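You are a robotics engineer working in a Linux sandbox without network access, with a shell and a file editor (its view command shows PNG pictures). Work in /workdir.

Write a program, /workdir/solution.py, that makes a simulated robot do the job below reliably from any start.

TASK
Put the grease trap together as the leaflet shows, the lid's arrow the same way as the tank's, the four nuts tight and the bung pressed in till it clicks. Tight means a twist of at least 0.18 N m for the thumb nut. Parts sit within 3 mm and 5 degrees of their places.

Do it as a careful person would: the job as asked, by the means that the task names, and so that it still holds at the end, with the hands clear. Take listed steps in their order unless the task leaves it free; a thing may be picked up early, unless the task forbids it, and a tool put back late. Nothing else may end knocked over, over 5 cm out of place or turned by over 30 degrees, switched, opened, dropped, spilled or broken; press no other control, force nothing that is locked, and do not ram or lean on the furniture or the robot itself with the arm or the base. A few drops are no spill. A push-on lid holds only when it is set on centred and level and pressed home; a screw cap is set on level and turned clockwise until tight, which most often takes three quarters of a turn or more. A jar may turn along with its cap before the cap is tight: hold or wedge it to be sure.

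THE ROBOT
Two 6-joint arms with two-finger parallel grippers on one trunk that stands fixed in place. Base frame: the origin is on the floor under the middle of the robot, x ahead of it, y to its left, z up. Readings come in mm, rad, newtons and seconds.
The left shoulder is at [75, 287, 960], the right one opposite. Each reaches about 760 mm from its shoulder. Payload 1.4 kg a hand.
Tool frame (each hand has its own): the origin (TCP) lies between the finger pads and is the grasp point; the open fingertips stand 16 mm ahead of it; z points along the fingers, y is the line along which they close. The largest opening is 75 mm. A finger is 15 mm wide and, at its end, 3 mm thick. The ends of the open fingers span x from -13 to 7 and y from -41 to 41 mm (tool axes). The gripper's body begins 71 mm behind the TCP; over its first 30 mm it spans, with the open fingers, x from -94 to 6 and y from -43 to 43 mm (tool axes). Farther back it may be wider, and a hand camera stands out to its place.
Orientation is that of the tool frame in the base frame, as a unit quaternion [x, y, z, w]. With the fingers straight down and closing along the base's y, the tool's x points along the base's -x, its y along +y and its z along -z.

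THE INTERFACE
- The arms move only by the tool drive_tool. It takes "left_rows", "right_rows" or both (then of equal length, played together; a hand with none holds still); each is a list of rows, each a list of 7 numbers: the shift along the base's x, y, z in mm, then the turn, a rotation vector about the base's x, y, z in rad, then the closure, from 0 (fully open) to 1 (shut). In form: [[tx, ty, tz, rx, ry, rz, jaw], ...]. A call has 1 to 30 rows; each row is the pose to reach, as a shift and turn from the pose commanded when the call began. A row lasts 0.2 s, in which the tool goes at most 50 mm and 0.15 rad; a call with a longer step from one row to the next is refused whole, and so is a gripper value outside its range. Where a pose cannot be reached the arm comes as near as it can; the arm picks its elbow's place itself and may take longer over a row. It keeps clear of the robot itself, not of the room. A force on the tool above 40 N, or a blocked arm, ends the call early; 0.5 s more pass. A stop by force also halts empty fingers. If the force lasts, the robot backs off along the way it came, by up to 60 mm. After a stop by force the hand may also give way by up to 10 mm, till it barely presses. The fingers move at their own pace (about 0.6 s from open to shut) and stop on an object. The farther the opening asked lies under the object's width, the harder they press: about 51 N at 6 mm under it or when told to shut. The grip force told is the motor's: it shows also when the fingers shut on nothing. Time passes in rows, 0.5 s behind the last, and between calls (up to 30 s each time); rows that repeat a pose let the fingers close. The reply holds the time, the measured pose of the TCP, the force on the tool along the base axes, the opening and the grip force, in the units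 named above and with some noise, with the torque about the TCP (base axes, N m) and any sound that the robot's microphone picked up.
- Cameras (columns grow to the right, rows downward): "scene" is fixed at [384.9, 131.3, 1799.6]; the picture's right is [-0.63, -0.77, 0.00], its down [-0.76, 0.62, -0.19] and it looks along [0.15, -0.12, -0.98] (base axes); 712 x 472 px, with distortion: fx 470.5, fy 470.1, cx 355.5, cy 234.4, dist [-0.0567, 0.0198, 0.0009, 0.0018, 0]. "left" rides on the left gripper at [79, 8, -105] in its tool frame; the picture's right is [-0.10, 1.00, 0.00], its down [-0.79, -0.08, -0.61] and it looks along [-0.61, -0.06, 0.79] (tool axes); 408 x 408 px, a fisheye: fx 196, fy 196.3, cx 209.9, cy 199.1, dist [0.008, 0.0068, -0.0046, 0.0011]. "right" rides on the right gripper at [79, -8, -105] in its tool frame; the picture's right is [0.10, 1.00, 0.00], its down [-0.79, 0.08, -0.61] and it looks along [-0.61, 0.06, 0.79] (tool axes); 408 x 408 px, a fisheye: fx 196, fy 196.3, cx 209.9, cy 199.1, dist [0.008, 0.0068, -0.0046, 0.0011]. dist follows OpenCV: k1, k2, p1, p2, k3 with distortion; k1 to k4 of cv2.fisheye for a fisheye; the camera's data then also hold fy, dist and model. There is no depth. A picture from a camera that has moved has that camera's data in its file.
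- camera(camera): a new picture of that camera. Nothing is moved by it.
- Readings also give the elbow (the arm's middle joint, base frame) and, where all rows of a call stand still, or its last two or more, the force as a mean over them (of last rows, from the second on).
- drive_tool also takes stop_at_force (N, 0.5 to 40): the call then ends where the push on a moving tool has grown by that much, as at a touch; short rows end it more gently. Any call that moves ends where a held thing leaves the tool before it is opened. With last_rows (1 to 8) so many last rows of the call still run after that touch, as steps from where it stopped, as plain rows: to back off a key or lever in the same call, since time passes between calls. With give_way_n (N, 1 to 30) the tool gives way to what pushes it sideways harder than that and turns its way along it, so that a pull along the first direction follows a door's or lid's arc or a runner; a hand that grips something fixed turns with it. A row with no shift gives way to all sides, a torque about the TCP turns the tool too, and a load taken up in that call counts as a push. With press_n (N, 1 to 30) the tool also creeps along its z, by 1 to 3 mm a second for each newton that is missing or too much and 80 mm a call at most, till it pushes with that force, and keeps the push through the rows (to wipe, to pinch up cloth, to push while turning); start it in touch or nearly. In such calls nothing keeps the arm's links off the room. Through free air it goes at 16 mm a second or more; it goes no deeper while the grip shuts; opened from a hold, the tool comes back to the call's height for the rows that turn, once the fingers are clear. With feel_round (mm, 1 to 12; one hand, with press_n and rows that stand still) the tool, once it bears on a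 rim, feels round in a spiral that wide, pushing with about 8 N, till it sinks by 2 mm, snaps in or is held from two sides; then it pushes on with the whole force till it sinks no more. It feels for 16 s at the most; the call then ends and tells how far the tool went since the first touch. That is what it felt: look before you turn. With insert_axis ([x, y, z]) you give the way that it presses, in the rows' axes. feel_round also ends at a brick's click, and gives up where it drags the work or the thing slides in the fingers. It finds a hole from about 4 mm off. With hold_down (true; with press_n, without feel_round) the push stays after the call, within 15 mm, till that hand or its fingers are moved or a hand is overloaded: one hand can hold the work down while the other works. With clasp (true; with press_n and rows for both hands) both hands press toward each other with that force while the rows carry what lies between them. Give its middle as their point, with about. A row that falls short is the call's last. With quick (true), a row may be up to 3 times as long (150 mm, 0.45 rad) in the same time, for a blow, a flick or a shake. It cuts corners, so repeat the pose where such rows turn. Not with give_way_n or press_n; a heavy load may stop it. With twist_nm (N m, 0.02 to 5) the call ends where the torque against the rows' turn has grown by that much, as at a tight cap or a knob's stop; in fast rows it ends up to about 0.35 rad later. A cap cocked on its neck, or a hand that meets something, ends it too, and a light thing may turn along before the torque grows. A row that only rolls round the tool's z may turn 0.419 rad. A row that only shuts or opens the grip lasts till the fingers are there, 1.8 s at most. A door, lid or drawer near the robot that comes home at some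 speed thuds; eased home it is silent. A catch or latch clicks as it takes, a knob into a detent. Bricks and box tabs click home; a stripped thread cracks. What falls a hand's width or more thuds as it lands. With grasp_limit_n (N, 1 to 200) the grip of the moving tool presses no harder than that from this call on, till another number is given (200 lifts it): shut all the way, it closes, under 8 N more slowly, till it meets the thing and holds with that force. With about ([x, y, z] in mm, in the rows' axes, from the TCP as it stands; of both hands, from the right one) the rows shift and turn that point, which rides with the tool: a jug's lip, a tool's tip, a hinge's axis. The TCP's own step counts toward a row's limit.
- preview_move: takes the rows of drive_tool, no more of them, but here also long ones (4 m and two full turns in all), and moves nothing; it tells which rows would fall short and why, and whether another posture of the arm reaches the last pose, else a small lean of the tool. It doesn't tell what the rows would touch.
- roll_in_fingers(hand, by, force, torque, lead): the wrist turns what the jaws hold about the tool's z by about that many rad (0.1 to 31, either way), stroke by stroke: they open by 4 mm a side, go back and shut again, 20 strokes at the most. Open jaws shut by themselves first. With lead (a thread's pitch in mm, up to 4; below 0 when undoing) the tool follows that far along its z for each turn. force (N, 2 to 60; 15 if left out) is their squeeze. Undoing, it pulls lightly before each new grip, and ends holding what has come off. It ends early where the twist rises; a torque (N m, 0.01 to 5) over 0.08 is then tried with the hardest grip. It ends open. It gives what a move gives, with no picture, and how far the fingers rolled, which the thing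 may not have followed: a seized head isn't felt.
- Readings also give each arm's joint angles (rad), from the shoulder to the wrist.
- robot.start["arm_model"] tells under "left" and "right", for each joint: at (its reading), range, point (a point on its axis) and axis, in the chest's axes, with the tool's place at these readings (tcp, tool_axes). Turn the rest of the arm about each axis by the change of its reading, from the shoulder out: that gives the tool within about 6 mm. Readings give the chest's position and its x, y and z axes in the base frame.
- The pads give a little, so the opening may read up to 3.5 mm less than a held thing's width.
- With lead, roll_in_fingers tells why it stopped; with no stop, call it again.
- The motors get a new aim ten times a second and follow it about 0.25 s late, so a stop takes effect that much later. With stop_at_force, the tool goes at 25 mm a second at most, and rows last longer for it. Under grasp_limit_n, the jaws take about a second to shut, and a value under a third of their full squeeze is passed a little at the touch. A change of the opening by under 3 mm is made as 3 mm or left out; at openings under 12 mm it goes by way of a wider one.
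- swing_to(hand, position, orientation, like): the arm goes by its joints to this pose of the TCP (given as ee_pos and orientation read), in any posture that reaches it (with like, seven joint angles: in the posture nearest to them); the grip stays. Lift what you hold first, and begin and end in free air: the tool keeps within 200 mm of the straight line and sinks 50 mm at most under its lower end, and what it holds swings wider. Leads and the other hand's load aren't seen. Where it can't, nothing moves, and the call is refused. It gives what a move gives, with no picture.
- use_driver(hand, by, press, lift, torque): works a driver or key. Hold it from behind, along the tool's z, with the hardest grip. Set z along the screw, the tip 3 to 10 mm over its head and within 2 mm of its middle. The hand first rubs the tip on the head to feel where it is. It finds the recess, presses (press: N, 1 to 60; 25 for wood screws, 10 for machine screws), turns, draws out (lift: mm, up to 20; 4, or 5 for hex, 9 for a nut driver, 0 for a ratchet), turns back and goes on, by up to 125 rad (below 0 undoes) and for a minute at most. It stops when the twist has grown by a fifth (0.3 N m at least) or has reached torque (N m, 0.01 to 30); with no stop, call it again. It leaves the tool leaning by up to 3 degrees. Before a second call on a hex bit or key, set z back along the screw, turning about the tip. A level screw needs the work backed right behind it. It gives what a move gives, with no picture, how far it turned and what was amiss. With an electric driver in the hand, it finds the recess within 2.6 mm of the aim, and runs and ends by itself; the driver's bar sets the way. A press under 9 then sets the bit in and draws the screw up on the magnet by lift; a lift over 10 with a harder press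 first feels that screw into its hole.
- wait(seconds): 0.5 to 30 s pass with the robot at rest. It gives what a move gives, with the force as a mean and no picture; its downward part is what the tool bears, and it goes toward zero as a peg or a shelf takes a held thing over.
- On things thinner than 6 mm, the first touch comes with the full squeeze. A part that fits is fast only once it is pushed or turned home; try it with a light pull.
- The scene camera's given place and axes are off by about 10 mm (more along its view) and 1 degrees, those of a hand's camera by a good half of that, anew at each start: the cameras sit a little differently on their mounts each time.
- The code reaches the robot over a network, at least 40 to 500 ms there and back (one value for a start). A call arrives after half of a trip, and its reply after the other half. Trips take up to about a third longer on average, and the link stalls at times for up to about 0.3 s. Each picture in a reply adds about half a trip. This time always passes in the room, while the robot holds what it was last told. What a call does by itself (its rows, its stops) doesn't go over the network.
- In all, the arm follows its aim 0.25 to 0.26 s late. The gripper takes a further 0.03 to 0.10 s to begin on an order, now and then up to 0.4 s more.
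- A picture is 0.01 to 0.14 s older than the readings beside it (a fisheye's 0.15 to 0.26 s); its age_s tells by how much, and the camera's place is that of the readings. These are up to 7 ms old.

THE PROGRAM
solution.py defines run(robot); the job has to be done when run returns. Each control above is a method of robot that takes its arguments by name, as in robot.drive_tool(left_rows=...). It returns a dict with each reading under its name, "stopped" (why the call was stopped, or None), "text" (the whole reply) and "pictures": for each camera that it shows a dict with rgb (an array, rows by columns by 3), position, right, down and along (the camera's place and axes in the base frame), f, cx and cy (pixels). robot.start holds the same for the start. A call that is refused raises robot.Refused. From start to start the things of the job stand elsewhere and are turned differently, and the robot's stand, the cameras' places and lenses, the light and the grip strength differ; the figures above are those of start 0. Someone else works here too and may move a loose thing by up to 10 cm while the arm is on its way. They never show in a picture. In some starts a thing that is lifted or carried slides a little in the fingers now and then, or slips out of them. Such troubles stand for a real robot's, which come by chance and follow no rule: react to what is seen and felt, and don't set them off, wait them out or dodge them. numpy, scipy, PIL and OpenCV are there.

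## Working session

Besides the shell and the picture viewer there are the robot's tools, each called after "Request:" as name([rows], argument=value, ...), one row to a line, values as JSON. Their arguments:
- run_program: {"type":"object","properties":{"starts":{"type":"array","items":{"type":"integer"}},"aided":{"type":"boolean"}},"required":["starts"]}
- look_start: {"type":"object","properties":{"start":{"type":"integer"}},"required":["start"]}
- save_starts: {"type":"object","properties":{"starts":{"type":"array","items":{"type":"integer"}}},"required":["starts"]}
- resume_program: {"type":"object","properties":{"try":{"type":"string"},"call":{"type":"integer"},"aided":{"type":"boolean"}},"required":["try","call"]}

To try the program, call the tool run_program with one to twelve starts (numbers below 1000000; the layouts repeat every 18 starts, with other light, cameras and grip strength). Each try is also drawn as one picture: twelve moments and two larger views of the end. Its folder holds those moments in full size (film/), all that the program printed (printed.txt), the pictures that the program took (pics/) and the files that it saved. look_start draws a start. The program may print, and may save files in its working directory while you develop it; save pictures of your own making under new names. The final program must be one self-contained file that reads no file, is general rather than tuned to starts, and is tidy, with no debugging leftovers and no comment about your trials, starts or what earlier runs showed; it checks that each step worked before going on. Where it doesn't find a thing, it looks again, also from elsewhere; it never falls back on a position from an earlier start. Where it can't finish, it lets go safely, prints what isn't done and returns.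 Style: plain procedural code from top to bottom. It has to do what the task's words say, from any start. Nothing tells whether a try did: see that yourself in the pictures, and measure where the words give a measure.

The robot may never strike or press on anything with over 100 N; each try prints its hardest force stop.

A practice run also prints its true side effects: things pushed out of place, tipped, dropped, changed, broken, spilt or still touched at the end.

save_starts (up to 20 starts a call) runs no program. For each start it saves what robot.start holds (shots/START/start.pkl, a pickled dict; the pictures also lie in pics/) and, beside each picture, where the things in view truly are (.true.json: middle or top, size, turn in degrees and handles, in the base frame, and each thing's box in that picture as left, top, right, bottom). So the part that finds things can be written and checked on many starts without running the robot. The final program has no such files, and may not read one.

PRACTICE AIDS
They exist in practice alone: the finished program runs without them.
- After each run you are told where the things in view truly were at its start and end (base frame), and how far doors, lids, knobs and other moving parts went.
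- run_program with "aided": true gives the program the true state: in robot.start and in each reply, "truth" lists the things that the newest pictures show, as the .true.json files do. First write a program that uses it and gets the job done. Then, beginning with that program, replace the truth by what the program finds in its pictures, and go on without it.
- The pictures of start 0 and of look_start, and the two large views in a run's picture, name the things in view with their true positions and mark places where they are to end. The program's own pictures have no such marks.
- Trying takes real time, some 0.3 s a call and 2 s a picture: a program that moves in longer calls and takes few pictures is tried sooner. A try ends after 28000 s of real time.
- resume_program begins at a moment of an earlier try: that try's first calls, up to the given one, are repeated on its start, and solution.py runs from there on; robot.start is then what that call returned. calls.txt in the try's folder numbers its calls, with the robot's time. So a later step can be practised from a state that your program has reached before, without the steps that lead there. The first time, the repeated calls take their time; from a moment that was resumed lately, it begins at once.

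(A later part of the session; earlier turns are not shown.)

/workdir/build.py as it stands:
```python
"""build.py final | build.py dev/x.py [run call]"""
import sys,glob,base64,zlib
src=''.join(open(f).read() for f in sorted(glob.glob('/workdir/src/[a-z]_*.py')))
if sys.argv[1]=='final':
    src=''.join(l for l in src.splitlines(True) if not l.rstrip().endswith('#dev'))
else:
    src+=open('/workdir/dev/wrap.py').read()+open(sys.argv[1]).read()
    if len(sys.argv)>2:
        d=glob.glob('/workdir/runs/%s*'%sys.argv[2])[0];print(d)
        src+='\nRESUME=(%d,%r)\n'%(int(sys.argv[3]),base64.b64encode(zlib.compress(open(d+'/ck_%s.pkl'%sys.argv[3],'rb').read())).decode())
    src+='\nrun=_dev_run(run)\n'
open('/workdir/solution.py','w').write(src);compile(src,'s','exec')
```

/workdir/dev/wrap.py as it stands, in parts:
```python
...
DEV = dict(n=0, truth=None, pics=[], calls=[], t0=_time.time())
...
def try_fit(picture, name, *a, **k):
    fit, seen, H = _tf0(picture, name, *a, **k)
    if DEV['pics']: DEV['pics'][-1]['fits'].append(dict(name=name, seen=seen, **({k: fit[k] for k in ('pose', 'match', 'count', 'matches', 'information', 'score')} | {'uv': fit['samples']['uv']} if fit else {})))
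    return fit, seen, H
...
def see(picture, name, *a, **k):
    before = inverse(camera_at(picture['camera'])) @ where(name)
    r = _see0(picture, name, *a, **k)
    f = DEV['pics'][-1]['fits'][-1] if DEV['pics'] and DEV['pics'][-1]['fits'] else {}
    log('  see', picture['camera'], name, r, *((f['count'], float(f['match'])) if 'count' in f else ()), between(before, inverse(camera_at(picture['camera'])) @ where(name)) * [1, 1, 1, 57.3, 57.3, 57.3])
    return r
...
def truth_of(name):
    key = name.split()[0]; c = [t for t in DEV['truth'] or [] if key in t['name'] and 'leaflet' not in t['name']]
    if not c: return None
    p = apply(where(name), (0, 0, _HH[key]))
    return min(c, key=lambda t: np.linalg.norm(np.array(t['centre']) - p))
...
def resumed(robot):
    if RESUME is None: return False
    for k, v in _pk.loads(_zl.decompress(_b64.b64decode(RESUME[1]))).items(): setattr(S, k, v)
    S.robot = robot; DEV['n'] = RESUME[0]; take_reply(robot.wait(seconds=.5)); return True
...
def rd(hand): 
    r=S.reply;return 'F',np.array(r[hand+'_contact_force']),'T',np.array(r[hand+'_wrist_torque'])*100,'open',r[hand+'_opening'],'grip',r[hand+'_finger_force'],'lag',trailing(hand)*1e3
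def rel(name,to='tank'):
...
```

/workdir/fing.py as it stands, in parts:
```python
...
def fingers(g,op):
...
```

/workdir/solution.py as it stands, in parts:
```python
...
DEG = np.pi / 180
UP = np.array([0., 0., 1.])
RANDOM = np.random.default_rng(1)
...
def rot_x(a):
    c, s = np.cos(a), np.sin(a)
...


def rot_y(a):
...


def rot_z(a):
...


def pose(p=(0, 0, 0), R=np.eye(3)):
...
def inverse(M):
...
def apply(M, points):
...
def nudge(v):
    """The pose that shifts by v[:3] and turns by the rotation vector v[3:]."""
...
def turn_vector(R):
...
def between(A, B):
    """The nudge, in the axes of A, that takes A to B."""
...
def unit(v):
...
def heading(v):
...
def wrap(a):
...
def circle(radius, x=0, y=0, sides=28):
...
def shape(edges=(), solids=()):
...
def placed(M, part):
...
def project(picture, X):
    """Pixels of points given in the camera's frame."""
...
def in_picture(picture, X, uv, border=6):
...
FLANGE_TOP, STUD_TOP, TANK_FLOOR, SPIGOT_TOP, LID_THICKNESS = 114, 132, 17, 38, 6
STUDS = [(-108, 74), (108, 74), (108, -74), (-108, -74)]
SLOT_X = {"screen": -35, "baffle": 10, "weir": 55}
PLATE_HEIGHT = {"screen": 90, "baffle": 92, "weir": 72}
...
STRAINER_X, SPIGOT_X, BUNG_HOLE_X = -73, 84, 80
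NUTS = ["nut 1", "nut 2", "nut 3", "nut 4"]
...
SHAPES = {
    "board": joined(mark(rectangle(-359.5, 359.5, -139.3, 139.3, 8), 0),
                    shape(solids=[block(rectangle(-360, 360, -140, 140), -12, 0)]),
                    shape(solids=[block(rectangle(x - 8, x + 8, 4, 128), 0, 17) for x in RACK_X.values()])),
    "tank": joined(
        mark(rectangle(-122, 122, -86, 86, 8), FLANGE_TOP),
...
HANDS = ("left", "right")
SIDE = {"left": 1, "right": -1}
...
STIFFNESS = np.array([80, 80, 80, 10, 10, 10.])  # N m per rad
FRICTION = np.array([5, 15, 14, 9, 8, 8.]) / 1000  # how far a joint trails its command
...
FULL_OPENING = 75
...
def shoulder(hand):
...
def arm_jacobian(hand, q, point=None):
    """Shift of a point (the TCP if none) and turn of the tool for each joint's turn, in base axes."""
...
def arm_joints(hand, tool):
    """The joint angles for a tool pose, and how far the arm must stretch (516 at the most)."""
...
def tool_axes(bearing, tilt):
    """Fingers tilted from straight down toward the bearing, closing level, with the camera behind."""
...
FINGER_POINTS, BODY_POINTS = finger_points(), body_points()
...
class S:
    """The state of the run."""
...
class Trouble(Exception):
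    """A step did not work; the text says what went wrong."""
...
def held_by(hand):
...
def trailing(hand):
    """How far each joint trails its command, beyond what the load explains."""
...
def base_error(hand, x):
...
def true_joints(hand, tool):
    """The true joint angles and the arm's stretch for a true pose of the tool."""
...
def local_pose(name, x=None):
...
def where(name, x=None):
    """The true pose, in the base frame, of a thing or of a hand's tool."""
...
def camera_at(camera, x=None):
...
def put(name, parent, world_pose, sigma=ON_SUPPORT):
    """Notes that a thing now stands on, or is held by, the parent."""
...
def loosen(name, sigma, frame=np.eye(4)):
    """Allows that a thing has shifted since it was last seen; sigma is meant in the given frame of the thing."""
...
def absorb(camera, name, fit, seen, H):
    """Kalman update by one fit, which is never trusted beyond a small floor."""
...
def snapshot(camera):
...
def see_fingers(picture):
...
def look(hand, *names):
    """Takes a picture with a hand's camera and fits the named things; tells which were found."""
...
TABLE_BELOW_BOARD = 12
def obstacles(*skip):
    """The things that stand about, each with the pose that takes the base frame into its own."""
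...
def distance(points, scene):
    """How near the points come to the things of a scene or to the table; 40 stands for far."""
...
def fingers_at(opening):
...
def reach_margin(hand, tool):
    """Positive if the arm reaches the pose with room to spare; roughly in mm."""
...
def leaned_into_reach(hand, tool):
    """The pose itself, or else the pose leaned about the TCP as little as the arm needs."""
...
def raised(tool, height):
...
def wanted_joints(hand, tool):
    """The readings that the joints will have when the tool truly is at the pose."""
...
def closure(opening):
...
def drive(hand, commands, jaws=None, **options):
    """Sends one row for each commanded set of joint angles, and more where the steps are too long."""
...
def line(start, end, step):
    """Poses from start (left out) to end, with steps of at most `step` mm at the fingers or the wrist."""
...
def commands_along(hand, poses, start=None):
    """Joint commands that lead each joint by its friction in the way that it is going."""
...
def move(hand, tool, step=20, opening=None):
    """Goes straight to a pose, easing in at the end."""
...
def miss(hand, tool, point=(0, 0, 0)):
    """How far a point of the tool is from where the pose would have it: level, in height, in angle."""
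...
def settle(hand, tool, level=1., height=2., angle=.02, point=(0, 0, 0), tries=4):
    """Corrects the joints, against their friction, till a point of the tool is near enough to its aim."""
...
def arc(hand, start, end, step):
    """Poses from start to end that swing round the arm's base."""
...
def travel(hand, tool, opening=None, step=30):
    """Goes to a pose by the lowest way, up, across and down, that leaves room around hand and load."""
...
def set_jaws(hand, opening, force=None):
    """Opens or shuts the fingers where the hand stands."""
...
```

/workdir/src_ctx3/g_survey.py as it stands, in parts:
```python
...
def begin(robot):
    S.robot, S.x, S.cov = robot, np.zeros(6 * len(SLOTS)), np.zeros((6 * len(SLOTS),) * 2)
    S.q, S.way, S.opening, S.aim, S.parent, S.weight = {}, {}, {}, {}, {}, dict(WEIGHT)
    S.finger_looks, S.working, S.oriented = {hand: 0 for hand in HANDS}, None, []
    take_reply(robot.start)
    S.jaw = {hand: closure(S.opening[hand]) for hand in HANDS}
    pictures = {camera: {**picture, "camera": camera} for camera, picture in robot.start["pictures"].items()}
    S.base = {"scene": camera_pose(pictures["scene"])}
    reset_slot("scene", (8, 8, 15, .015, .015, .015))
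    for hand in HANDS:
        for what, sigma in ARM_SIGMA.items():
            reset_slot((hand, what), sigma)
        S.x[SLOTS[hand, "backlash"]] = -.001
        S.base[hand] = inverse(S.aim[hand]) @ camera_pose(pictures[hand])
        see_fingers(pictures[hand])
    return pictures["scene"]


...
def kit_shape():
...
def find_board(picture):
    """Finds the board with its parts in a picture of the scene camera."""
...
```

View /workdir/v/a.png

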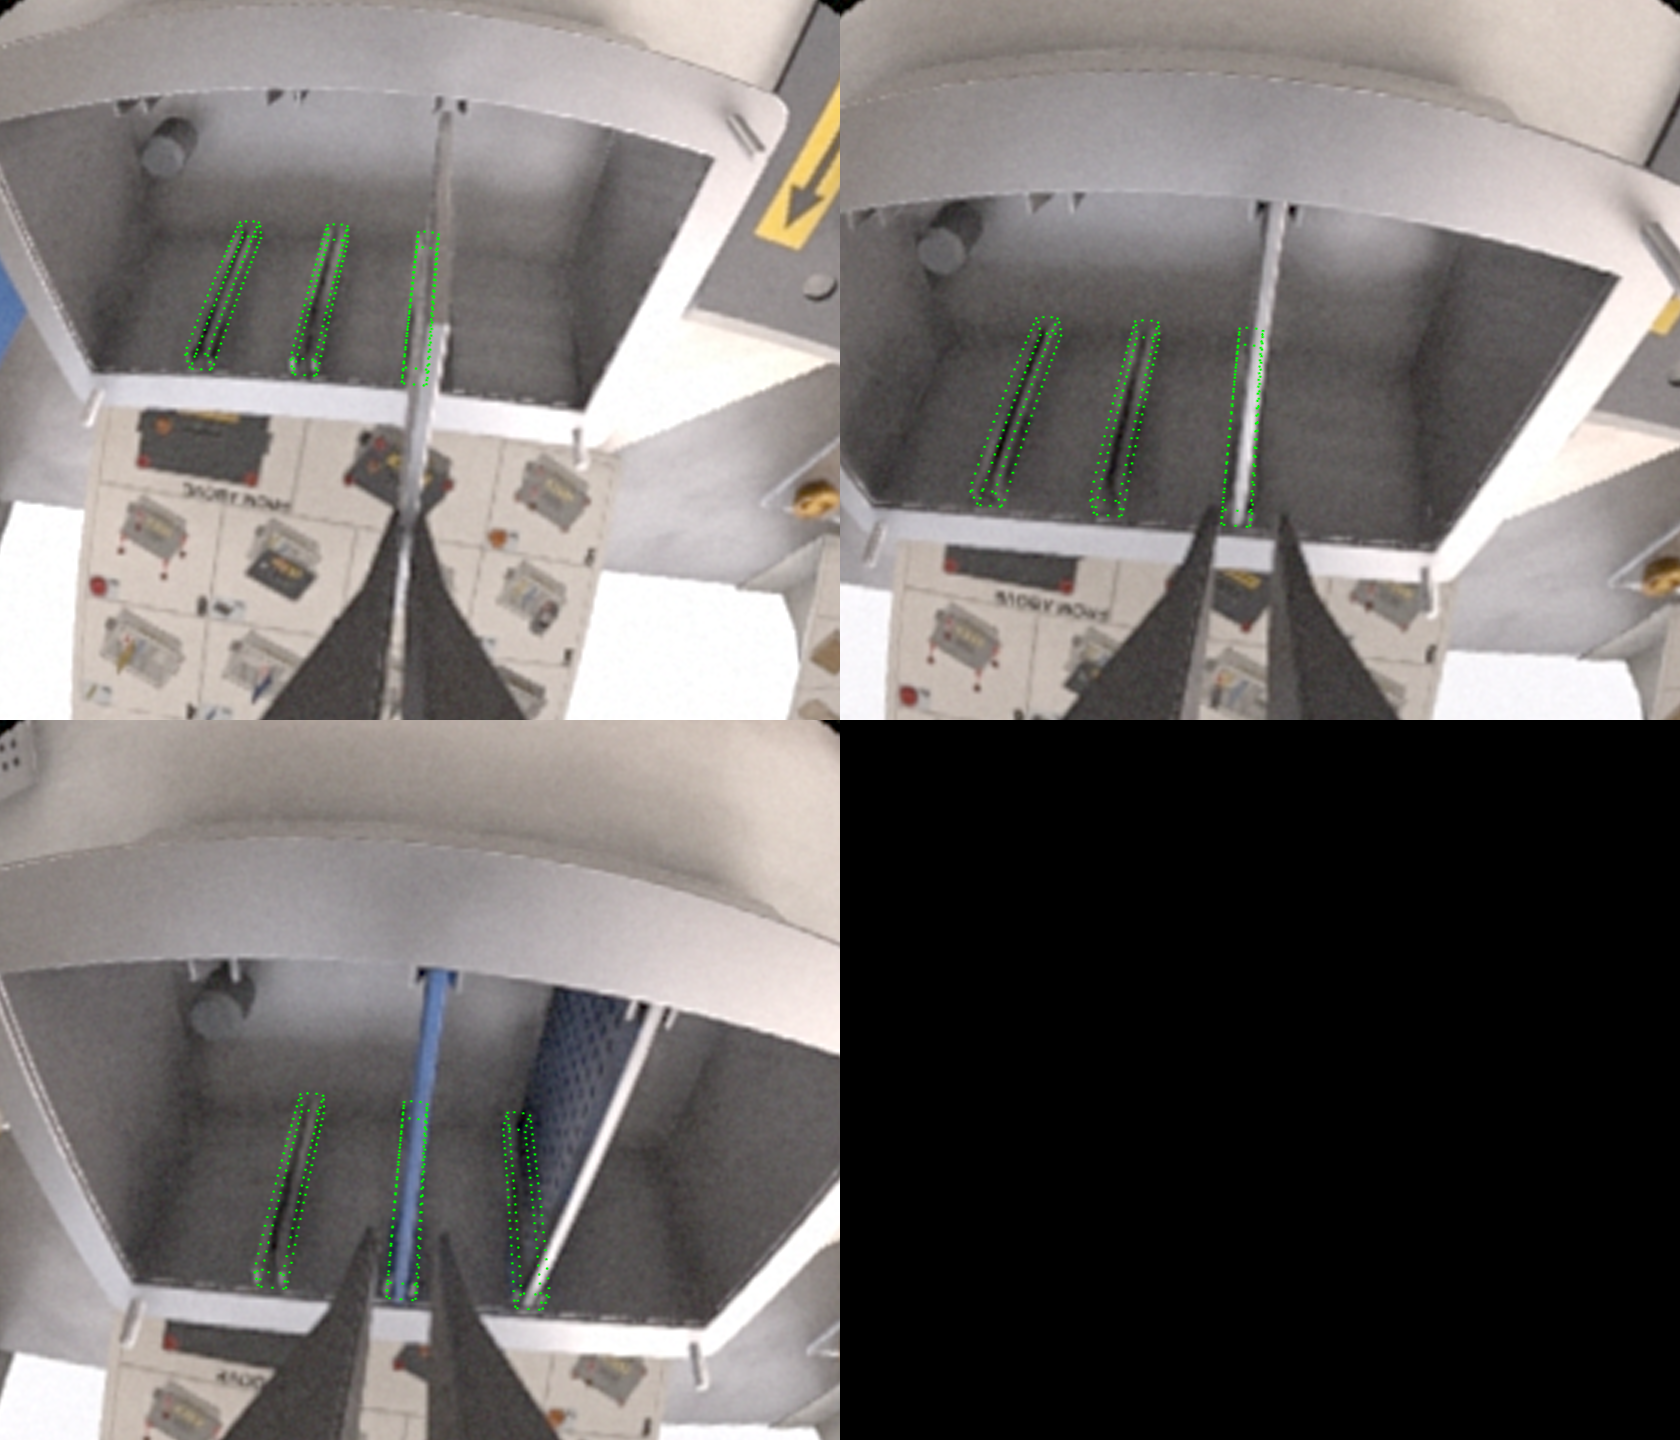

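```bash
cd /workdir; python3 - <<'EOF'
p='src/g_survey.py';s=open(p).read()
s=s.replace('''    S.finger_looks, S.working, S.oriented = {hand: 0 for hand in HANDS}, None, []
''','''    S.finger_looks, S.working, S.oriented, S.source = {hand: 0 for hand in HANDS}, None, [], {}
''')
s+='''

# ---------------------------------------------------------------- finding a thing that is not where it was

FULL_TURN = {"tank": 2, "lid": 2, "strainer": 1, **{name: 1 for name in SLOT_X}}  # half turns till it looks the same
GOOD_MATCH = .7


def ground(point):
    """The height of the board, or else of the table, under a point."""
    x, y, _ = apply(inverse(where("board")), point)
    on_board = abs(x) < 360 and abs(y) < 140
    return apply(where("board"), (x, y, 0 if on_board else -TABLE_BELOW_BOARD))[2]


def edge_layer(picture, x, y, z):
    """The picture's colour gradients as they would lie on a level plane."""
    X = apply(inverse(camera_at(picture["camera"])), np.stack([x, y, np.full(x.shape, z)], -1))
    uv = project(picture, X)
    flat = cv2.remap(picture["rgb"], uv.astype(np.float32), None, cv2.INTER_LINEAR).astype(np.float32)
    inside = in_picture(picture, X, uv)[..., None]
    return [cv2.Sobel(flat, -1, *order) / 8 * inside for order in ((0, 1), (1, 0))]


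def edge_response(layer, angle, colour):
    """Where the layer has an edge that faces the given way, from 0 to 1."""
    c, s = np.cos(angle), np.sin(angle)
    across, along = c * layer[0] + s * layer[1], c * layer[1] - s * layer[0]
    e = np.maximum(-across @ colour, 0) if any(colour) else np.linalg.norm(across, axis=2)
    e = np.maximum(e - np.linalg.norm(along, axis=2), 0).astype(np.float32)
    return cv2.dilate(e * e / (e * e + 5 ** 2), np.ones((3, 3)))


def scan(picture, name, radius):
    """Upright poses round the last known place that put the thing's upper edges on edges of the picture."""
    edges = SHAPES[name]["edges"]
    edges = edges[edges[:, 8] > .9]
    edges = edges[::len(edges) // 90 + 1]
    centre, size, cell = where(name)[:3, 3], np.hypot(edges[:, 0], edges[:, 1]).max(), 2
    inner, border = int(radius / cell), int(size / cell) + 2
    x, y = centre[:2, None, None] + cell * np.mgrid[-inner - border:inner + border, -inner - border:inner + border]
    span = FULL_TURN.get(name, 0) * np.pi
    turns, guesses = np.linspace(0, span, int(span * size / 5) + 1, endpoint=False), []
    for height in {round(ground(centre + (*corner, 0))) for corner in circle(radius, sides=8)} | {round(ground(centre))}:
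        layers, responses = {z: edge_layer(picture, x, y, height + z) for z in set(edges[:, 2].round())}, {}
        best, best_turn = np.zeros((2, 2 * inner, 2 * inner))
        for turn in turns:
            total = 0
            for e in placed(pose(R=rot_z(turn)), shape([edges]))["edges"]:
                key = round(e[2]), round(heading(e[9:12]) / (15 * DEG)) % 24, tuple(e[16:19])
                if key not in responses:
                    responses[key] = edge_response(layers[key[0]], key[1] * 15 * DEG, key[2])
                i, j = border + np.rint(e[:2] / cell).astype(int)
                total = total + responses[key][i:i + 2 * inner, j:j + 2 * inner]
            best_turn[total > best], best = turn, np.maximum(best, total)
        best = cv2.GaussianBlur(best, (0, 0), .7)
        for i, j in np.argwhere((best == cv2.dilate(best, np.ones((7, 7)))) & (best > .3 * len(edges))):
            spot = (x[i + border, j + border], y[i + border, j + border], height)
            guesses.append((best[i, j], pose(spot, rot_z(best_turn[i, j]))))
    scene, points = obstacles(name, *riders(name)), edges[:, :3] * (1, 1, .7)
    guesses = [M for _, M in sorted(guesses, key=lambda guess: -guess[0])[:40] if abs(ground(M[:3, 3]) - M[2, 3]) < 4]
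    return [M for M in guesses if distance(apply(M, points), scene) > -1.5][:6]


def riders(name):
    return [other for other, parent in S.parent.items() if parent == name]


def search(picture, name, radius, least):
    """Searches a picture for a thing round its last known place, and notes where it is."""
    known, sigma, trials = (S.parent[name], S.base[name], S.x.copy(), S.cov.copy()), (3, 3, .7, .005, .005, .04), []
    for guess in scan(picture, name, radius):
        put(name, "board", guess, sigma)
        fit = try_fit(picture, name)[0]
        log("  guess", name, guess[:3, 3], heading(guess[:3, 0]) / DEG, *((fit["count"], float(fit["match"]), float(fit["score"])) if fit else ()))  #dev
        if fit and fit["match"] > least and fit["count"] > 11:
            trials.append((fit["score"], guess))
        S.parent[name], S.base[name], S.x, S.cov = known[0], known[1], known[2].copy(), known[3].copy()
    if trials:
        put(name, "board", max(trials, key=lambda trial: trial[0])[1], sigma)
        see(picture, name)
    return bool(trials)


def find(picture, name):
    """Like see, but a thing that fits poorly where it was is searched for round there."""
    fit = try_fit(picture, name)[0]
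    match = fit["match"] if fit else 0
    if match < GOOD_MATCH and S.parent[name] == "board" and search(picture, name, 130, max(GOOD_MATCH, match + .1)):
        return True
    return see(picture, name)


def seek(hand, name):
    """Looks for a thing from above, from several places, and last with the scene camera."""
    centre = where(name)[:3, 3] * (1, 1, 0) + (S.table + 270) * UP
    bearing = heading(centre - shoulder(hand))
    for shift, turn in [((-40, 0), 0), ((-60, 90), -.5), ((-60, -90), .5), ((-160, 0), 0), (None, 0)]:
        if shift is None:
            park(hand)
            picture = snapshot("scene")
        else:
            spot = centre + rot_z(bearing) @ (*shift, 0)
            outward = (spot - shoulder(hand)) * (1, 1, 0)
            spot += unit(outward) * (np.clip(np.linalg.norm(outward), 250, 560) - np.linalg.norm(outward))
            travel(hand, leaned_into_reach(hand, pose(spot, tool_axes(bearing + turn, 30 * DEG))))
            picture = snapshot(hand)
        see(picture, "board")
        if name != "tank":
            find(picture, "tank")
        if search(picture, name, 160 if shift else 300, GOOD_MATCH):
            return
    raise Trouble(f"the {name} is not to be seen")
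'''
open(p,'w').write(s)
EOF
cat > src/h_grip.py <<'EOF'


# ---------------------------------------------------------------- taking and leaving

ALL_ROUND, BOTH_WAYS = np.arange(0, 360, 15) * DEG, (0, np.pi)
PAD = np.array([2., 0, 10])  # the middle of the pads' ends, in the tool's frame
HARDEST = 200
# For each thing: the opening to take it, its width in the fingers, the opening to leave it, its height above the pads.
JAWS = {"strainer": (66, 51.5, 57, 22), "pipe": (44, 26.5, 35, 26), "lid": (34, 15, 34, 30), "bung": (36, 16, 30, 25),
        **{name: (22, 2.5, 14, 40) for name in SLOT_X}, **{nut: (42, 27, 42, 25) for nut in NUTS}}


def grip_at(point, tilt, bearing=0.):
    """The tool's pose that has the pads' ends at a point, fingers tilted toward the bearing."""
    return pose(point, tool_axes(bearing, tilt)) @ pose(-PAD)


def grip_above(height, tilt, bearing=0.):
    """The grip on an upright round thing that keeps the fingertips just above a height."""
    return grip_at((0, 0, height + 4.8 * np.cos(tilt) + 5.4 * np.sin(tilt)), tilt, bearing)


def tipped(grip, angle):
    """The grip leaned sideways, about the level line through the pads' ends."""
    point, axis = apply(grip, PAD), np.cross(grip[:3, 1], UP)
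    return nudge(np.r_[point, axis * angle]) @ pose(-point) @ grip


def hand_room(tool, opening, scene):
    """How near the hand comes to the things of a scene; its body counts as a little larger than it is."""
    return min(distance(apply(tool, fingers_at(opening)), scene), distance(apply(tool, BODY_POINTS), scene) - 3)


def ease(hand, tool, opening, scene, rise):
    """How well the hand gets to a pose from above; negative if it hardly does."""
    reach = min(reach_margin(hand, tool), reach_margin(hand, raised(tool, rise)) + 5)
    if reach < -10:
        return reach - 100
    room = min(hand_room(raised(tool, height), opening, scene) for height in (0, 25, 60))
    q = true_joints(hand, tool)[0]
    return (min(reach, 22) + min(3 * (reach + 3), 0) + min(4 * (room - 4), 0) + .15 * min(room, 20)
            - 2 * abs(q[4] - np.pi / 2) - abs(q[5]))


def opening_for(name, lean=0.):
    return JAWS[name][2] if S.parent[name] == "tank" and name != "lid" else JAWS[name][0] + .6 * abs(lean) / DEG


def choose_grip(name, styles, turns, goal, rise, leans=(0,)):
    """Picks the hand and the style of grip that suit both where the thing is and where it is to go.

    Gives the score, the hand, the lean for taking, and the tool's pose on the thing for taking and leaving."""
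    scene, start, end = obstacles(name), where(name), where("tank") @ goal
    options = []
    for hand in HANDS:
        for style, cost in styles:
            grips = [pose(R=rot_z(turn)) @ style for turn in turns]
            leave = max((ease(hand, end @ grip, JAWS[name][2], scene, rise), k) for k, grip in enumerate(grips))
            take = (-200, 0, 0)
            for lean in sorted(leans, key=abs):
                if leave[0] > -60 and take[0] < 25 - 1.5 * abs(lean) / DEG:
                    take = max(take, *[(ease(hand, start @ tipped(grip, lean), opening_for(name, lean), scene, 20)
                                        - 1.5 * abs(lean) / DEG, k, lean) for k, grip in enumerate(grips)])
            low, high = sorted((take[0], leave[0]))
            options.append((low + .3 * high - cost, hand, take[2], grips[take[1]], grips[leave[1]]))
    plan = max(options, key=lambda option: option[0])
    log("plan", name, float(plan[0]), plan[1], float(plan[2] / DEG), apply(plan[3], PAD), np.arccos(-plan[3][2, 2]) / DEG)  #dev
    return plan


def park(hand):
    bearing = .5 * SIDE[hand]
    travel(hand, pose(shoulder(hand) + rot_z(bearing) @ (250, 0, 60), tool_axes(bearing, 0)))


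def use(hand):
    """Takes the other hand out of the way and lets this one get its bearings."""
    other = HANDS[hand == "left"]
    if S.working != hand and (S.working or np.linalg.norm((where(other)[:3, 3] - where("tank")[:3, 3])[:2]) < 520):
        park(other)
    S.working = hand
    if hand not in S.oriented:
        for k, spot in enumerate([(-40 * SIDE[hand], -130, 290), (40, -60, 240)]):
            spot = apply(where("tank"), spot)
            tool = pose(spot, tool_axes(heading(spot - shoulder(hand)) - .5 * k * SIDE[hand], 25 * DEG))
            travel(hand, leaned_into_reach(hand, tool), FULL_OPENING)
            picture = snapshot(hand)
            if not S.oriented and not k:
                see(picture, "board", kit_shape(), skip=SHAPES)
            for name in S.parent:
                see(picture, name, least=.62)
            see_fingers(picture)
            find(picture, "tank")
        S.oriented.append(hand)


def in_fingers(hand, name):
    return S.jaw[hand] > .99 and -2.2 < S.opening[hand] - JAWS[name][1] - (.5 if name in SLOT_X else -1) < 4


def see_load(picture):
    """Checks that the carried thing lies in the fingers as before, and notes it if it has slid."""
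    name, before = held_by(picture["camera"]), S.cov.copy()
    still = try_fit(picture, name)[0]
    loosen(name, (2, .1, 2, .1 * DEG, 2.5 * DEG, .1 * DEG), inverse(local_pose(name)) @ pose(PAD))
    loosen(name, (0, 0, min(9, SHAPES[name]["edges"][:, 2].max() / 5), 0, 0, 0))
    slid, seen, H = try_fit(picture, name)
    log("  load", name, *[(f["count"], round(f["match"], 2), round(f["score"], 1), between(seen, f["pose"]) * (1, 1, 1, 57, 57, 57)) for f in (still, slid) if f])  #dev
    if slid and slid["match"] > .6 and slid["score"] > (still["score"] if still else 0) + 1.5:
        log("  SLID")  #dev
        absorb(picture["camera"], name, slid, seen, H)
    else:
        S.cov = before


def watch(hand, *names):
    """Looks at the tank, which a touch may have shifted, at the named things, and at what the hand carries."""
    loosen("tank", (.4, .4, 0, 0, 0, .1 * DEG))
    found = look(hand, "tank", *names)
    name = held_by(hand)
    if name and not in_fingers(hand, name):
        raise Trouble(f"the {name} has left the fingers")
    if name:
        see_load(S.picture)
        tell(name)  #dev
    return found


def confirm(hand, name):
    """Makes sure that a thing is where it is thought to be, before the hand closes in on it."""
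    before, picture = where(name), snapshot(hand)
    see(picture, "board")
    if name != "tank":
        see(picture, "tank", least=.62)
    covered = name == "tank" and S.parent["lid"] == "tank" and see(picture, "lid", least=.65)
    if not (see(picture, name) or covered if covered else find(picture, name)):
        seek(hand, name)
        raise Trouble(f"the {name} was not where it was thought to be")
    if np.linalg.norm(between(before, where(name)) * (1, 1, 1, 0, 0, 60 * (name in FULL_TURN))) > 20:
        raise Trouble(f"the {name} has moved")


def close_in(hand, name, grip, opening, hover):
    """Brings the open fingers round a thing, to a tool pose given in its frame."""
    use(hand)
    travel(hand, leaned_into_reach(hand, raised(where(name) @ grip, hover + 30)), opening)
    confirm(hand, name)
    move(hand, raised(where(name) @ grip, hover), 10)
    confirm(hand, name)
    settle(hand, raised(where(name) @ grip, hover), 1.5, 4)
    tell(name) if name != "tank" else 0  #dev
    move(hand, where(name) @ grip, 8)
    for _ in range(2):
        look(hand, "board", *{"tank", name})
        if (np.array(miss(hand, where(name) @ grip, PAD)) < (1.2, 1.8, .025)).all():
            break
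        settle(hand, where(name) @ grip, 1, 1.5, point=PAD)
    log("closed in", between(where(name) @ grip, where(hand)) * (1, 1, 1, 57, 57, 57))  #dev
    if max(miss(hand, where(name) @ grip, PAD)) > 6:
        raise Trouble(f"the fingers do not get round the {name}")


def take(name, styles, turns, goal, rise, leans=(0,)):
    """Grips a thing, unless it is held already, lifts it a little and notes how it lies between the fingers."""
    if S.parent[name] in HANDS:
        return S.parent[name]
    score, hand, lean, grip, leave = choose_grip(name, styles, turns, goal, rise, leans)
    if score < -100:
        raise Trouble(f"no hand reaches both the {name} and its place")
    close_in(hand, name, tipped(grip, lean), opening_for(name, lean), JAWS[name][3])
    lies = inverse(where(hand)) @ where(name) @ tipped(grip, lean)
    set_jaws(hand, 0, 9 if lean else HARDEST)
    log("shut", *rd(hand))  #dev
    if S.parent[name] == "board":
        S.source[name] = where(name)
    lies = pose(lies[:3, 3] * (1, 0, 1), rot_y(turn_vector(lies[:3, :3])[1]))
    put(name, hand, where(hand) @ lies @ inverse(leave), np.zeros(6))
    loosen(name, (.7, .3, .7, .5 * DEG, (4 if lean else .7) * DEG, .5 * DEG), leave @ pose(PAD))
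    move(hand, leaned_into_reach(hand, raised(where(hand), 28)), 6)
    if lean:
        set_jaws(hand, 0, HARDEST)
    log("lifted", *rd(hand))  #dev
    if not in_fingers(hand, name):
        raise Trouble(f"the {name} is not in the fingers")
    look(hand, "board", name)
    see_load(S.picture)
    tell(name)  #dev
    checkpoint("took " + name)  #dev
    return hand


def tool_for(name, place):
    """The tool's pose that has the carried thing at a place in the tank's frame."""
    return where("tank") @ place @ inverse(local_pose(name))


def off(name, place):
    """How far a thing is from a place in the tank's frame: level, in height, and in tilt."""
    gap = between(where("tank") @ place, where(name))
    return np.hypot(gap[0], gap[1]), gap[2], np.hypot(gap[3], gap[4])


def carry(hand, name, place):
    """Carries the thing to a place in the tank's frame and makes sure that the tank is still there."""
    travel(hand, leaned_into_reach(hand, tool_for(name, place)))
    confirm(hand, "tank")


def line_up(hand, name, place, level, angle, *names):
    """Lowers the carried thing to a place and corrects it by sight."""
    watch(hand, *names)
    guide(hand, name, [place], 7)
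    for _ in range(4):
        watch(hand, *names)
        aim, point = tool_for(name, place), local_pose(name)[:3, 3]
        if (np.array(miss(hand, aim, point)) <= (1.2 * level, 3.5, 1.2 * angle)).all():
            break
        settle(hand, aim, level, 3, angle, point)


def guide(hand, name, places, step=5):
    """Leads the carried thing through places in the tank's frame."""
    poses = [where(hand)]
    for place in places:
        poses += line(poses[-1], tool_for(name, place), step)
    drive(hand, commands_along(hand, poses[1:]))


def pressing(hand, poses, forces, spots):
    """Joint commands that follow the poses and push at a spot of each with a force (N)."""
    return [q + arm_jacobian(hand, q, spot)[:3].T @ force / 1000 / STIFFNESS
            for q, force, spot in zip(commands_along(hand, poses), forces, spots)]


def jiggle(hand, name, place, spot, force, size, turn=0., rows=28):
    """Presses a spot of the carried thing down and rubs it to and fro about its place, to find a hole."""
    tool, at = tool_for(name, place), apply(where("tank") @ place, spot)
    t = np.arange(1, rows + 1)
    fade, angle = np.minimum(1, (rows - t) / 3), RANDOM.uniform(0, 7) + .27 * t
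    shifts = np.c_[np.cos(angle), np.sin(angle), 0 * t] * (size * fade * np.sin(t * np.pi / 4))[:, None]
    poses = [pose(at + shift, rot_z(yaw)) @ pose(-at) @ tool for shift, yaw in zip(shifts, turn * fade * np.sin(.6 * t))]
    ways = unit(np.diff(shifts, axis=0, prepend=0))
    drive(hand, pressing(hand, poses, force * (.3 * ways - UP), at + shifts))


def let_go(hand, opening, rise):
    """Eases off whatever push there is, opens the fingers and draws the hand up."""
    tool = where(hand)
    drive(hand, [wanted_joints(hand, tool)] * 3, [S.jaw[hand], closure(opening), closure(opening)])
    move(hand, leaned_into_reach(hand, raised(tool, rise)), 7)


def leave_thing(hand, name, goal, rise=35, level=2.5, height=4.5):
    """Lets go of the thing in or on the tank and checks that it sits in its place."""
    put(name, "tank", where(name), (.8, .8, 1.2, .7 * DEG, .7 * DEG, .7 * DEG))
    let_go(hand, JAWS[name][2], rise)
    found = watch(hand, *({"lid", name} if S.parent["lid"] == "tank" else {name}))[name]
    tell(name)  #dev
    log("left", found, np.array(off(name, goal)) * (1, 1, 57))  #dev
    if found is False or (np.array(off(name, goal)) > (level, height, 4 * DEG)).any():
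        raise Trouble(f"the {name} does not sit in its place")


def recover():
    """Brings the working hand into a safe state after a step went wrong."""
    hand = S.working
    name = held_by(hand)
    if name and not in_fingers(hand, name):
        last = where(name)
        put(name, "board", pose((*last[:2, 3], ground(last[:3, 3])), rot_z(heading(last[:3, 0]))))
        let_go(hand, max(JAWS[name][2], 20), 50)
        seek(hand, name)
    elif name:
        move(hand, leaned_into_reach(hand, raised(where(hand), 20)), 7)
    elif hand:
        let_go(hand, S.opening[hand] + 12 * (S.jaw[hand] > .99), 50)
EOF
cat > src/i_steps.py <<'EOF'


# ---------------------------------------------------------------- bringing the far studs within reach

def drag_tank(k, goal):
    """Pinches stud k and slides that end of the tank till the stud stands at a point."""
    point, scene = np.array([*STUDS[k], STUD_TOP - 4.5]), obstacles()
    options = []
    for hand in HANDS:
        bearing = heading(apply(inverse(where("tank")), shoulder(hand)) - point) + np.pi
        for tilt in range(15, 41, 5):
            grip = grip_at(point, tilt * DEG, bearing)
            ends = (where("tank") @ grip, pose(goal - apply(where("tank"), point)) @ where("tank") @ grip)
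            options.append((min(ease(hand, tool, 30, {}, 30) for tool in ends) - .1 * tilt, hand, grip))
    _, hand, grip = max(options, key=lambda option: option[0])
    close_in(hand, "tank", grip, 30, 22)
    set_jaws(hand, 0, HARDEST)
    log("stud", *rd(hand))  #dev
    if not 2 < S.opening[hand] < 9:
        raise Trouble("the stud is not in the fingers")
    grip, force = inverse(where("tank")) @ where(hand), 3
    for _ in range(30):
        at = apply(where("tank"), point)
        gap = (goal - at) * (1, 1, 0)
        if np.linalg.norm(gap) < 6 or force > 20 or S.opening[hand] < 2:
            break
        tool, before = pose(6 * unit(gap)) @ where("tank") @ grip, apply(where(hand), PAD)
        drive(hand, pressing(hand, [tool] * 2, [force * unit(gap)] * 2, [at] * 2))
        shift, arm = (apply(where(hand), PAD) - before) * (1, 1, 0), np.cross(UP, at - where("tank")[:3, 3])
        slide = np.linalg.solve(np.eye(3) + np.outer(arm, arm) / 100 ** 2, shift)
        guess = pose(where("tank")[:3, 3] + slide, rot_z(arm @ slide / 100 ** 2) @ where("tank")[:3, :3])
        spread = 1 + .3 * np.linalg.norm(shift)
        put("tank", "board", guess, (spread, spread, .5, .005, .005, spread / 120))
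        look(hand, *{"tank", "lid"} & {"tank", *riders("tank")}, "board")
        moved = (apply(where("tank"), point) - at) @ unit(gap)
        force += 1.5 if moved < 2 else -1 if moved > 12 else 0
        log("drag", force, shift, moved, gap, *rel("tank", "board"), truth_of("tank"), *rd(hand))  #dev
    loosen("tank", (1, 1, 0, 0, 0, .5 * DEG))
    let_go(hand, 30, 30)
    watch(hand, "board")
    if np.linalg.norm((goal - apply(where("tank"), point))[:2]) > 12:
        raise Trouble("the tank does not slide")


def draw_near(k):
    """If no hand can work at far stud k, draws that end of the tank toward the robot."""
    for _ in range(3):
        stud = apply(where("tank"), (*STUDS[k], 0))
        far = min(np.linalg.norm((stud - apply(base_error(hand, S.x), shoulder(hand)))[:2]) for hand in HANDS)
        log("far", k, float(far))  #dev
        if far < 606:
            return
        near = apply(where("tank"), (*STUDS[3 - k], STUD_TOP - 4.5))
        S.drawn_from.setdefault(k, near)
        way = where("tank")[:3, :3] @ unit(np.array([-.3 * np.sign(STUDS[k][0]), -1, 0]))
        drag_tank(3 - k, near + way * ((far - 585) / 1.1 + 4))
    raise Trouble("a far stud stays out of reach")


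def push_back(k):
    """Slides the end of the tank that was drawn near back to where it stood."""
    if k in S.drawn_from:
        drag_tank(3 - k, S.drawn_from[k])
        del S.drawn_from[k]


# ---------------------------------------------------------------- the steps of the leaflet

def fit_plate(name):
    """Sets the plate's near corner into its slot, then the far one, and slides it down."""
    def corner_at(y, z, slant):
        return pose((SLOT_X[name], y, z), rot_x(slant * DEG)) @ pose((0, 60.8, 0))

    goal = pose((SLOT_X[name], 0, TANK_FLOOR))
    styles = [(grip_at((0, y, PLATE_HEIGHT[name] - depth), tilt * DEG, 90 * DEG), .05 * (tilt - y) - .6 * depth)
              for tilt in range(10, 51, 5) for y in (0, -15, -30, -40) for depth in (13, 20, 28)]
    hand = take(name, styles, BOTH_WAYS, goal, 105, np.arange(-24, 25, 3) * DEG)
    carry(hand, name, corner_at(-57, FLANGE_TOP + 28, 6))
    line_up(hand, name, corner_at(-57, FLANGE_TOP + 6, 6), .8, .012)
    guide(hand, name, [corner_at(-57, FLANGE_TOP - 6, 6), corner_at(-65, FLANGE_TOP - 7, 6),
                       corner_at(-65, FLANGE_TOP - 14, 0), corner_at(-61, FLANGE_TOP - 30, 0)], 4)
    for height, lower in ((66, 30), (30, -5), (0, None)):
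        watch(hand)
        level, above, _ = off(name, raised(goal, height))
        log("in slot", height, float(level), float(above), *rd(hand))  #dev
        if level > 3.5 or above > (14 if height else 5):
            raise Trouble(f"the {name} does not slide into its slot")
        if lower:
            guide(hand, name, [raised(goal, lower)], 7)
    leave_thing(hand, name, goal, height=6)


def fit_strainer(name):
    goal = pose((STRAINER_X, 0, TANK_FLOOR), rot_z(90 * DEG))
    styles = [(grip_at((0, 0, 86.5), tilt * DEG), .05 * tilt) for tilt in range(0, 56, 5)]
    hand = take(name, styles, BOTH_WAYS, goal, 105)
    carry(hand, name, raised(goal, 122))
    line_up(hand, name, raised(goal, 104), 1, .015)
    for height in (65, 10):
        guide(hand, name, [raised(goal, height)], 8)
        watch(hand)
        if off(name, goal)[1] > height + 14:
            raise Trouble("the strainer does not go into the tank")
    for _ in range(3):
        settle(hand, tool_for(name, raised(goal, 7)), .7, 3, .015, local_pose(name)[:3, 3])
        watch(hand)
        if off(name, goal)[0] < 1.2:
            break
    guide(hand, name, [raised(goal, -4)], 4)
    watch(hand)
    log(*rd(hand))  #dev
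    leave_thing(hand, name, goal)


def fit_pipe(name):
    goal = pose((SPIGOT_X, 0, TANK_FLOOR))
    styles = [(grip_at((0, 0, z), tilt * DEG), .05 * tilt + .4 * z) for tilt in range(0, 56, 5) for z in (60, 66, 72)]
    hand = take(name, styles, ALL_ROUND, goal, 105)
    carry(hand, name, raised(goal, 120))
    watch(hand)
    guide(hand, name, [raised(goal, 105), raised(goal, 45)], 8)
    line_up(hand, name, raised(goal, 26), .5, .02)
    guide(hand, name, [raised(goal, 12)], 4)
    for k in range(5):
        watch(hand)
        if off(name, goal)[1] < 16.5:
            break
        jiggle(hand, name, raised(goal, 16), (0, 0, 0), 2, 1.5 + .6 * k, rows=20)
    else:
        raise Trouble("the pipe does not go onto its spigot")
    guide(hand, name, [raised(goal, -3)], 4)
    drive(hand, pressing(hand, [tool_for(name, goal)] * 2, [-4 * UP] * 2, [where(name)[:3, 3]] * 2))
    watch(hand)
    leave_thing(hand, name, goal, level=3.5)


def stud_depths():
    """How far each stud has entered the lid."""
    return STUD_TOP - apply(inverse(where("tank")) @ where("lid"), np.c_[STUDS, np.zeros(4)])[:, 2]


def thread_lid(hand):
    """Works the slanted lid onto one stud, then onto its neighbour, then onto the other two."""
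    def slanted(spot, pitch, roll):
        return pose(np.add(spot, STUD_TOP * UP), rot_y(pitch * DEG) @ rot_x(roll * DEG)) @ pose(np.negative(spot))

    stages = [((*STUDS[0], 0), -1.5, -3, 2, 0), ((*STUDS[1], 0), -1.5, -4, 2, .005), ((0, -74, 0), 0, -2.5, 3, .005)]
    place = raised(slanted(*stages[0][:3]), 4)
    move(hand, tool_for("lid", place), 7)
    watch(hand)
    settle(hand, tool_for("lid", place), .8, 2, .012, apply(local_pose("lid"), stages[0][0]))
    failures = [0, 0, 0]
    while max(failures) < 5:
        depth = stud_depths()
        log("depths", depth, *rel("lid"))  #dev
        if depth.min() > 3.5:
            return
        k = 0 if depth[0] < 3 else 1 if depth[1] < 3 else 2
        spot, pitch, roll, force, turn = stages[k]
        stray = pose(np.r_[RANDOM.normal(0, 1, 2) * min(failures[k], 1), 0])
        jiggle(hand, "lid", stray @ slanted(spot, pitch, roll), spot, force, 2.5 + .4 * failures[k], turn)
        failures[k] += 1
        watch(hand)
    raise Trouble("the lid does not go over the studs")


def fit_lid(name):
    draw_near(0)
    goal = pose((0, 0, FLANGE_TOP))
    styles = [(grip_at((x * np.cos(bearing), 0, 16), tilt * DEG, bearing), .05 * tilt - .2 * x)
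              for tilt in range(0, 61, 5) for x in (0, -12, -24) for bearing in BOTH_WAYS]
    hand = take(name, styles, (0,), goal, 30)
    carry(hand, name, pose((0, -65, STUD_TOP + 16)))
    watch(hand)
    move(hand, leaned_into_reach(hand, tool_for(name, pose((0, 0, STUD_TOP + 14)))), 10)
    thread_lid(hand)
    for _ in range(4):
        jiggle(hand, name, goal, (0, 0, 0), 4, 1, rows=10)
        watch(hand)
        log(stud_depths())  #dev
        if stud_depths().min() > 15.5:
            break
    else:
        raise Trouble("the lid does not come down on the tank")
    leave_thing(hand, name, goal, level=3, height=3)


def stroke_range(hand, name):
    """The tilt and the first and last bearing of the widest clockwise stroke round a nut on its stud."""
    centre, scene = raised(where(name), FLANGE_TOP + LID_THICKNESS - nut_height(name))[:3, 3], obstacles(name)
    bearings = heading(centre - shoulder(hand)) + np.arange(-70, 71, 5) * DEG
    options = [(-999, 0, 0, 0)]
    for tilt in np.arange(10, 46, 5) * DEG:
        first = None
        for bearing in bearings:
            tool = pose(centre) @ grip_at((0, 0, 11.5), tilt, bearing)
            free = min(reach_margin(hand, tool), reach_margin(hand, raised(tool, 20))) > -2 and hand_room(tool, 40, scene) > 2
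            first = None if not free else bearing if first is None else first
            if free:
                options.append((bearing - first - .6 * tilt - 6 * max(tilt - 40 * DEG, 0), tilt, bearing, first))
    _, tilt, first, last = max(options)
    log("stroke", tilt / DEG, (first - bearings[14]) / DEG, (last - bearings[14]) / DEG)  #dev
    if first - last < 20 * DEG:
        raise Trouble(f"the {hand} hand has no room to turn the nut")
    return tilt, first, last


def nut_height(name):
    return (inverse(where("tank")) @ where(name))[2, 3]


def twist(hand, name):
    """The clockwise torque (N m) on the nut, told by how far the wrist's joints trail their commands."""
    share = np.linalg.solve(arm_jacobian(hand, S.q[hand], where(name)[:3, 3] + 12 * UP), (0, 0, 0, 0, 0, -1))
    return (share * trailing(hand) - abs(share) * FRICTION)[3:] @ STIFFNESS[3:]


def screw_down(hand, name):
    """Runs the nut down with light, quick strokes and tightens it with firm, slow ones."""
    def tool_at(bearing):
        return pose(where(name)[:3, 3]) @ grip_at((0, 0, 11.5), tilt, bearing)

    use(hand)
    tilt, first, last = stroke_range(hand, name)
    travel(hand, raised(tool_at(first), 22), 40)
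    watch(hand, "lid", name)
    move(hand, tool_at(first), 8)
    turned, firm = 0, False
    while turned < 12 * 2 * np.pi:
        loosen(name, (0, 0, .5, 0, 0, 0))
        if not watch(hand, "lid", name)[name]:
            raise Trouble("the nut is not on its stud")
        settle(hand, tool_at(first), 2, 2, .04, PAD, 2)
        firm = firm or nut_height(name) < FLANGE_TOP + LID_THICKNESS + .4
        end = max(last, first - 90 * DEG) if firm else last
        poses = [tool_at(b) for b in np.linspace(first, end, int((first - end) / (.1 if firm else .29)) + 2)[1:]]
        commands = pressing(hand, poses, [-2 * UP] * len(poses), [where(name)[:3, 3]] * len(poses))
        drive(hand, [arm_joints(hand, S.aim[hand])[0]] + commands, [1] * (len(poses) + 1),
              quick=True, grasp_limit_n=40 if firm else 10)
        turned += first - end
        torque = twist(hand, name)
        log("turned", turned / 6.283, firm, float(torque), float(nut_height(name)), np.array(miss(hand, tool_at(end))), *rd(hand)[4:])  #dev
        tell(name)  #dev
        if not in_fingers(hand, name):
            raise Trouble("the nut is not in the fingers")
        if firm and torque > .32:
            if nut_height(name) > FLANGE_TOP + LID_THICKNESS + 2.5:
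                raise Trouble("the nut binds before it is down")
            return let_go(hand, 40, 30)
        firm = firm or torque > .09 and nut_height(name) < FLANGE_TOP + LID_THICKNESS + 2
        poses = [tool_at(b) for b in np.linspace(end, first, int((first - end) / .33) + 2)]
        drive(hand, [wanted_joints(hand, poses[0])] + commands_along(hand, poses[1:]), [closure(40)] * len(poses), quick=True)
    raise Trouble("the nut does not get tight")


def fit_nut(k):
    """Sets the handiest free nut on stud k, unless one is there already, and screws it tight."""
    stud = pose((*STUDS[k], STUD_TOP))
    if k < 2:
        draw_near(k)
    if k not in S.nut_on:
        styles = [(grip_above(4, tilt * DEG), .1 * tilt + max(tilt - 40, 0)) for tilt in (0, 10, 20, 25, 30, 35, 40, 45)]
        free = [nut for nut in NUTS if S.parent[nut] in HANDS] or [nut for nut in NUTS if S.parent[nut] == "board"]
        name = max(free, key=lambda nut: len(free) == 1 or choose_grip(nut, styles, ALL_ROUND, raised(stud, -7), 25)[0])
        hand = take(name, styles, ALL_ROUND, raised(stud, -7), 25)
        carry(hand, name, raised(stud, 22))
        line_up(hand, name, raised(stud, 4), .6, .02, "lid")
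        for n in range(5):
            jiggle(hand, name, raised(stud, -1), (0, 0, 0), 1.5, 2 + .4 * n, rows=20)
            watch(hand, "lid")
            level, above, _ = off(name, stud)
            log("on stud", float(level), float(above), *rd(hand))  #dev
            if above < -3.5 or level > 5:
                break
        if not -10 < above < -3.5 or level > 3:
            raise Trouble("the nut does not find its stud")
        S.nut_on[k] = hand, name
        leave_thing(hand, name, stud, 22, level=4)
        checkpoint("nut placed %d" % k)  #dev
    screw_down(*S.nut_on[k])


def fit_bung(name):
    """Works the bung into its hole and presses harder, step by step, till it snaps in."""
    goal = pose((BUNG_HOLE_X, 0, FLANGE_TOP + LID_THICKNESS - 8))
    styles = [(grip_above(12.5, tilt * DEG), .15 * tilt) for tilt in range(0, 41, 5)]
    hand = take(name, styles, ALL_ROUND, goal, 30)
    carry(hand, name, raised(goal, 32))
    line_up(hand, name, raised(goal, 12), .6, .02, "lid")
    for k in range(5):
        jiggle(hand, name, raised(goal, 7), (0, 0, 0), 3.5, 1.5 + .5 * k, rows=20)
        watch(hand, "lid")
        log("in hole", np.array(off(name, goal)), *rd(hand))  #dev
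        if off(name, goal)[1] < 6.3:
            break
    else:
        raise Trouble("the bung does not find its hole")
    for force in range(8, 27, 2):
        drive(hand, pressing(hand, [tool_for(name, goal)] * 2, [-force * UP] * 2, [where(name)[:3, 3]] * 2))
        clicked = bool(S.reply.get("heard"))
        watch(hand, "lid")
        log("press", force, np.array(off(name, goal)), *rd(hand))  #dev
        if clicked or off(name, goal)[2] > 6 * DEG:
            break
    if not clicked and off(name, goal)[1] > 2:
        raise Trouble("the bung does not click in")
    leave_thing(hand, name, goal, 25, level=4)


# ---------------------------------------------------------------- the job

def find_kit(picture):
    """Finds the board; if the arms hide it, they make way and the scene camera looks again."""
    if find_board(picture):
        return
    for hand in HANDS:
        bearing = SIDE[hand] * 1.2
        tool = pose(shoulder(hand) + rot_z(bearing) @ (230, 0, 120), tool_axes(bearing, 0))
        drive(hand, commands_along(hand, line(where(hand), raised(where(hand), 70), 25)))
        drive(hand, commands_along(hand, arc(hand, where(hand), tool, 25)))
        if find_board(snapshot("scene")):
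            return
    raise Trouble("the parts board is not to be seen")


def attempt(what, step, argument):
    """Does a step; after trouble it makes things safe and begins the step again."""
    for _ in range(5):
        try:
            step(argument)
            checkpoint("done " + what)  #dev
            return True
        except Trouble as trouble:
            print(f"{what}: {trouble}")
            log("TROUBLE", what, trouble)  #dev
            checkpoint("trouble " + what)  #dev
        try:
            recover()
        except Trouble as trouble:
            print(f"{what}: {trouble}")
            log("TROUBLE in recover", what, trouble)  #dev
    return False


def finish():
    """Sets down whatever is still held, where it was taken from, and takes the hand away."""
    hand = S.working
    name = held_by(hand)
    if name:
        place = inverse(where("tank")) @ S.source[name]
        travel(hand, leaned_into_reach(hand, tool_for(name, raised(place, 25))))
        guide(hand, name, [raised(place, -2)])
        put(name, "board", where(name))
        let_go(hand, JAWS[name][0], 50)
    park(hand)


def run(robot):
    steps = [("finding the kit", find_kit, begin(robot)), ("bringing the tank within reach", draw_near, 0),
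             *[(name, fit_plate, name) for name in SLOT_X],
             ("strainer", fit_strainer, "strainer"), ("pipe", fit_pipe, "pipe"), ("lid", fit_lid, "lid"),
             ("far left nut", fit_nut, 0), ("sliding the tank's left end back", push_back, 0),
             ("far right nut", fit_nut, 1), ("sliding the tank's right end back", push_back, 1),
             ("near right nut", fit_nut, 2), ("near left nut", fit_nut, 3), ("bung", fit_bung, "bung")]
    steps = steps[resumed_at(robot, steps):]  #dev
    while steps and attempt(*steps[0]):
        steps.pop(0)
    if S.working:
        attempt("clearing the hands", lambda _: finish(), None)
    print("Not done: " + ", ".join(step[0] for step in steps) if steps else "The grease trap is put together.")
EOF
sed -i 's/S.finger_looks, S.working, S.oriented, S.source = {hand: 0 for hand in HANDS}, None, \[\], {}/S.finger_looks, S.working, S.oriented = {hand: 0 for hand in HANDS}, None, []\n    S.source, S.drawn_from, S.nut_on = {}, {}, {}/' src/g_survey.py
python3 - <<'EOF'
p='/workdir/dev/wrap.py';s=open(p).read()
s+='''_att0=attempt
def attempt(what,*a):
    S.step=what; r=_att0(what,*a)
    if DEV.get('stop')==what: raise SystemExit
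    return r
_ck0=checkpoint
def checkpoint(label):
    S.done=label.startswith('done '); _ck0(label)
    _pk.dump(dict(pics=DEV['pics'], calls=DEV['calls']), open('log.pkl', 'wb'))
    if DEV.get('stop')==label: raise SystemExit
def resumed_at(robot,steps):
    if not resumed(robot): return 0
    return [s[0] for s in steps].index(S.step)+S.done
'''
open(p,'w').write(s)
EOF
echo > dev/full.py; echo "DEV['stop']='screen'" > dev/stop.py
cat >> lib.py <<'EOF'
def log(*a): print(*[('%.2f'%x) if isinstance(x,float) else x for x in a])
def tell(*a): pass
EOF
python3 build.py dev/stop.py && python3 -m pyflakes solution.py 2>&1 | head
```

```text
python3.13: No module named pyflakes
```

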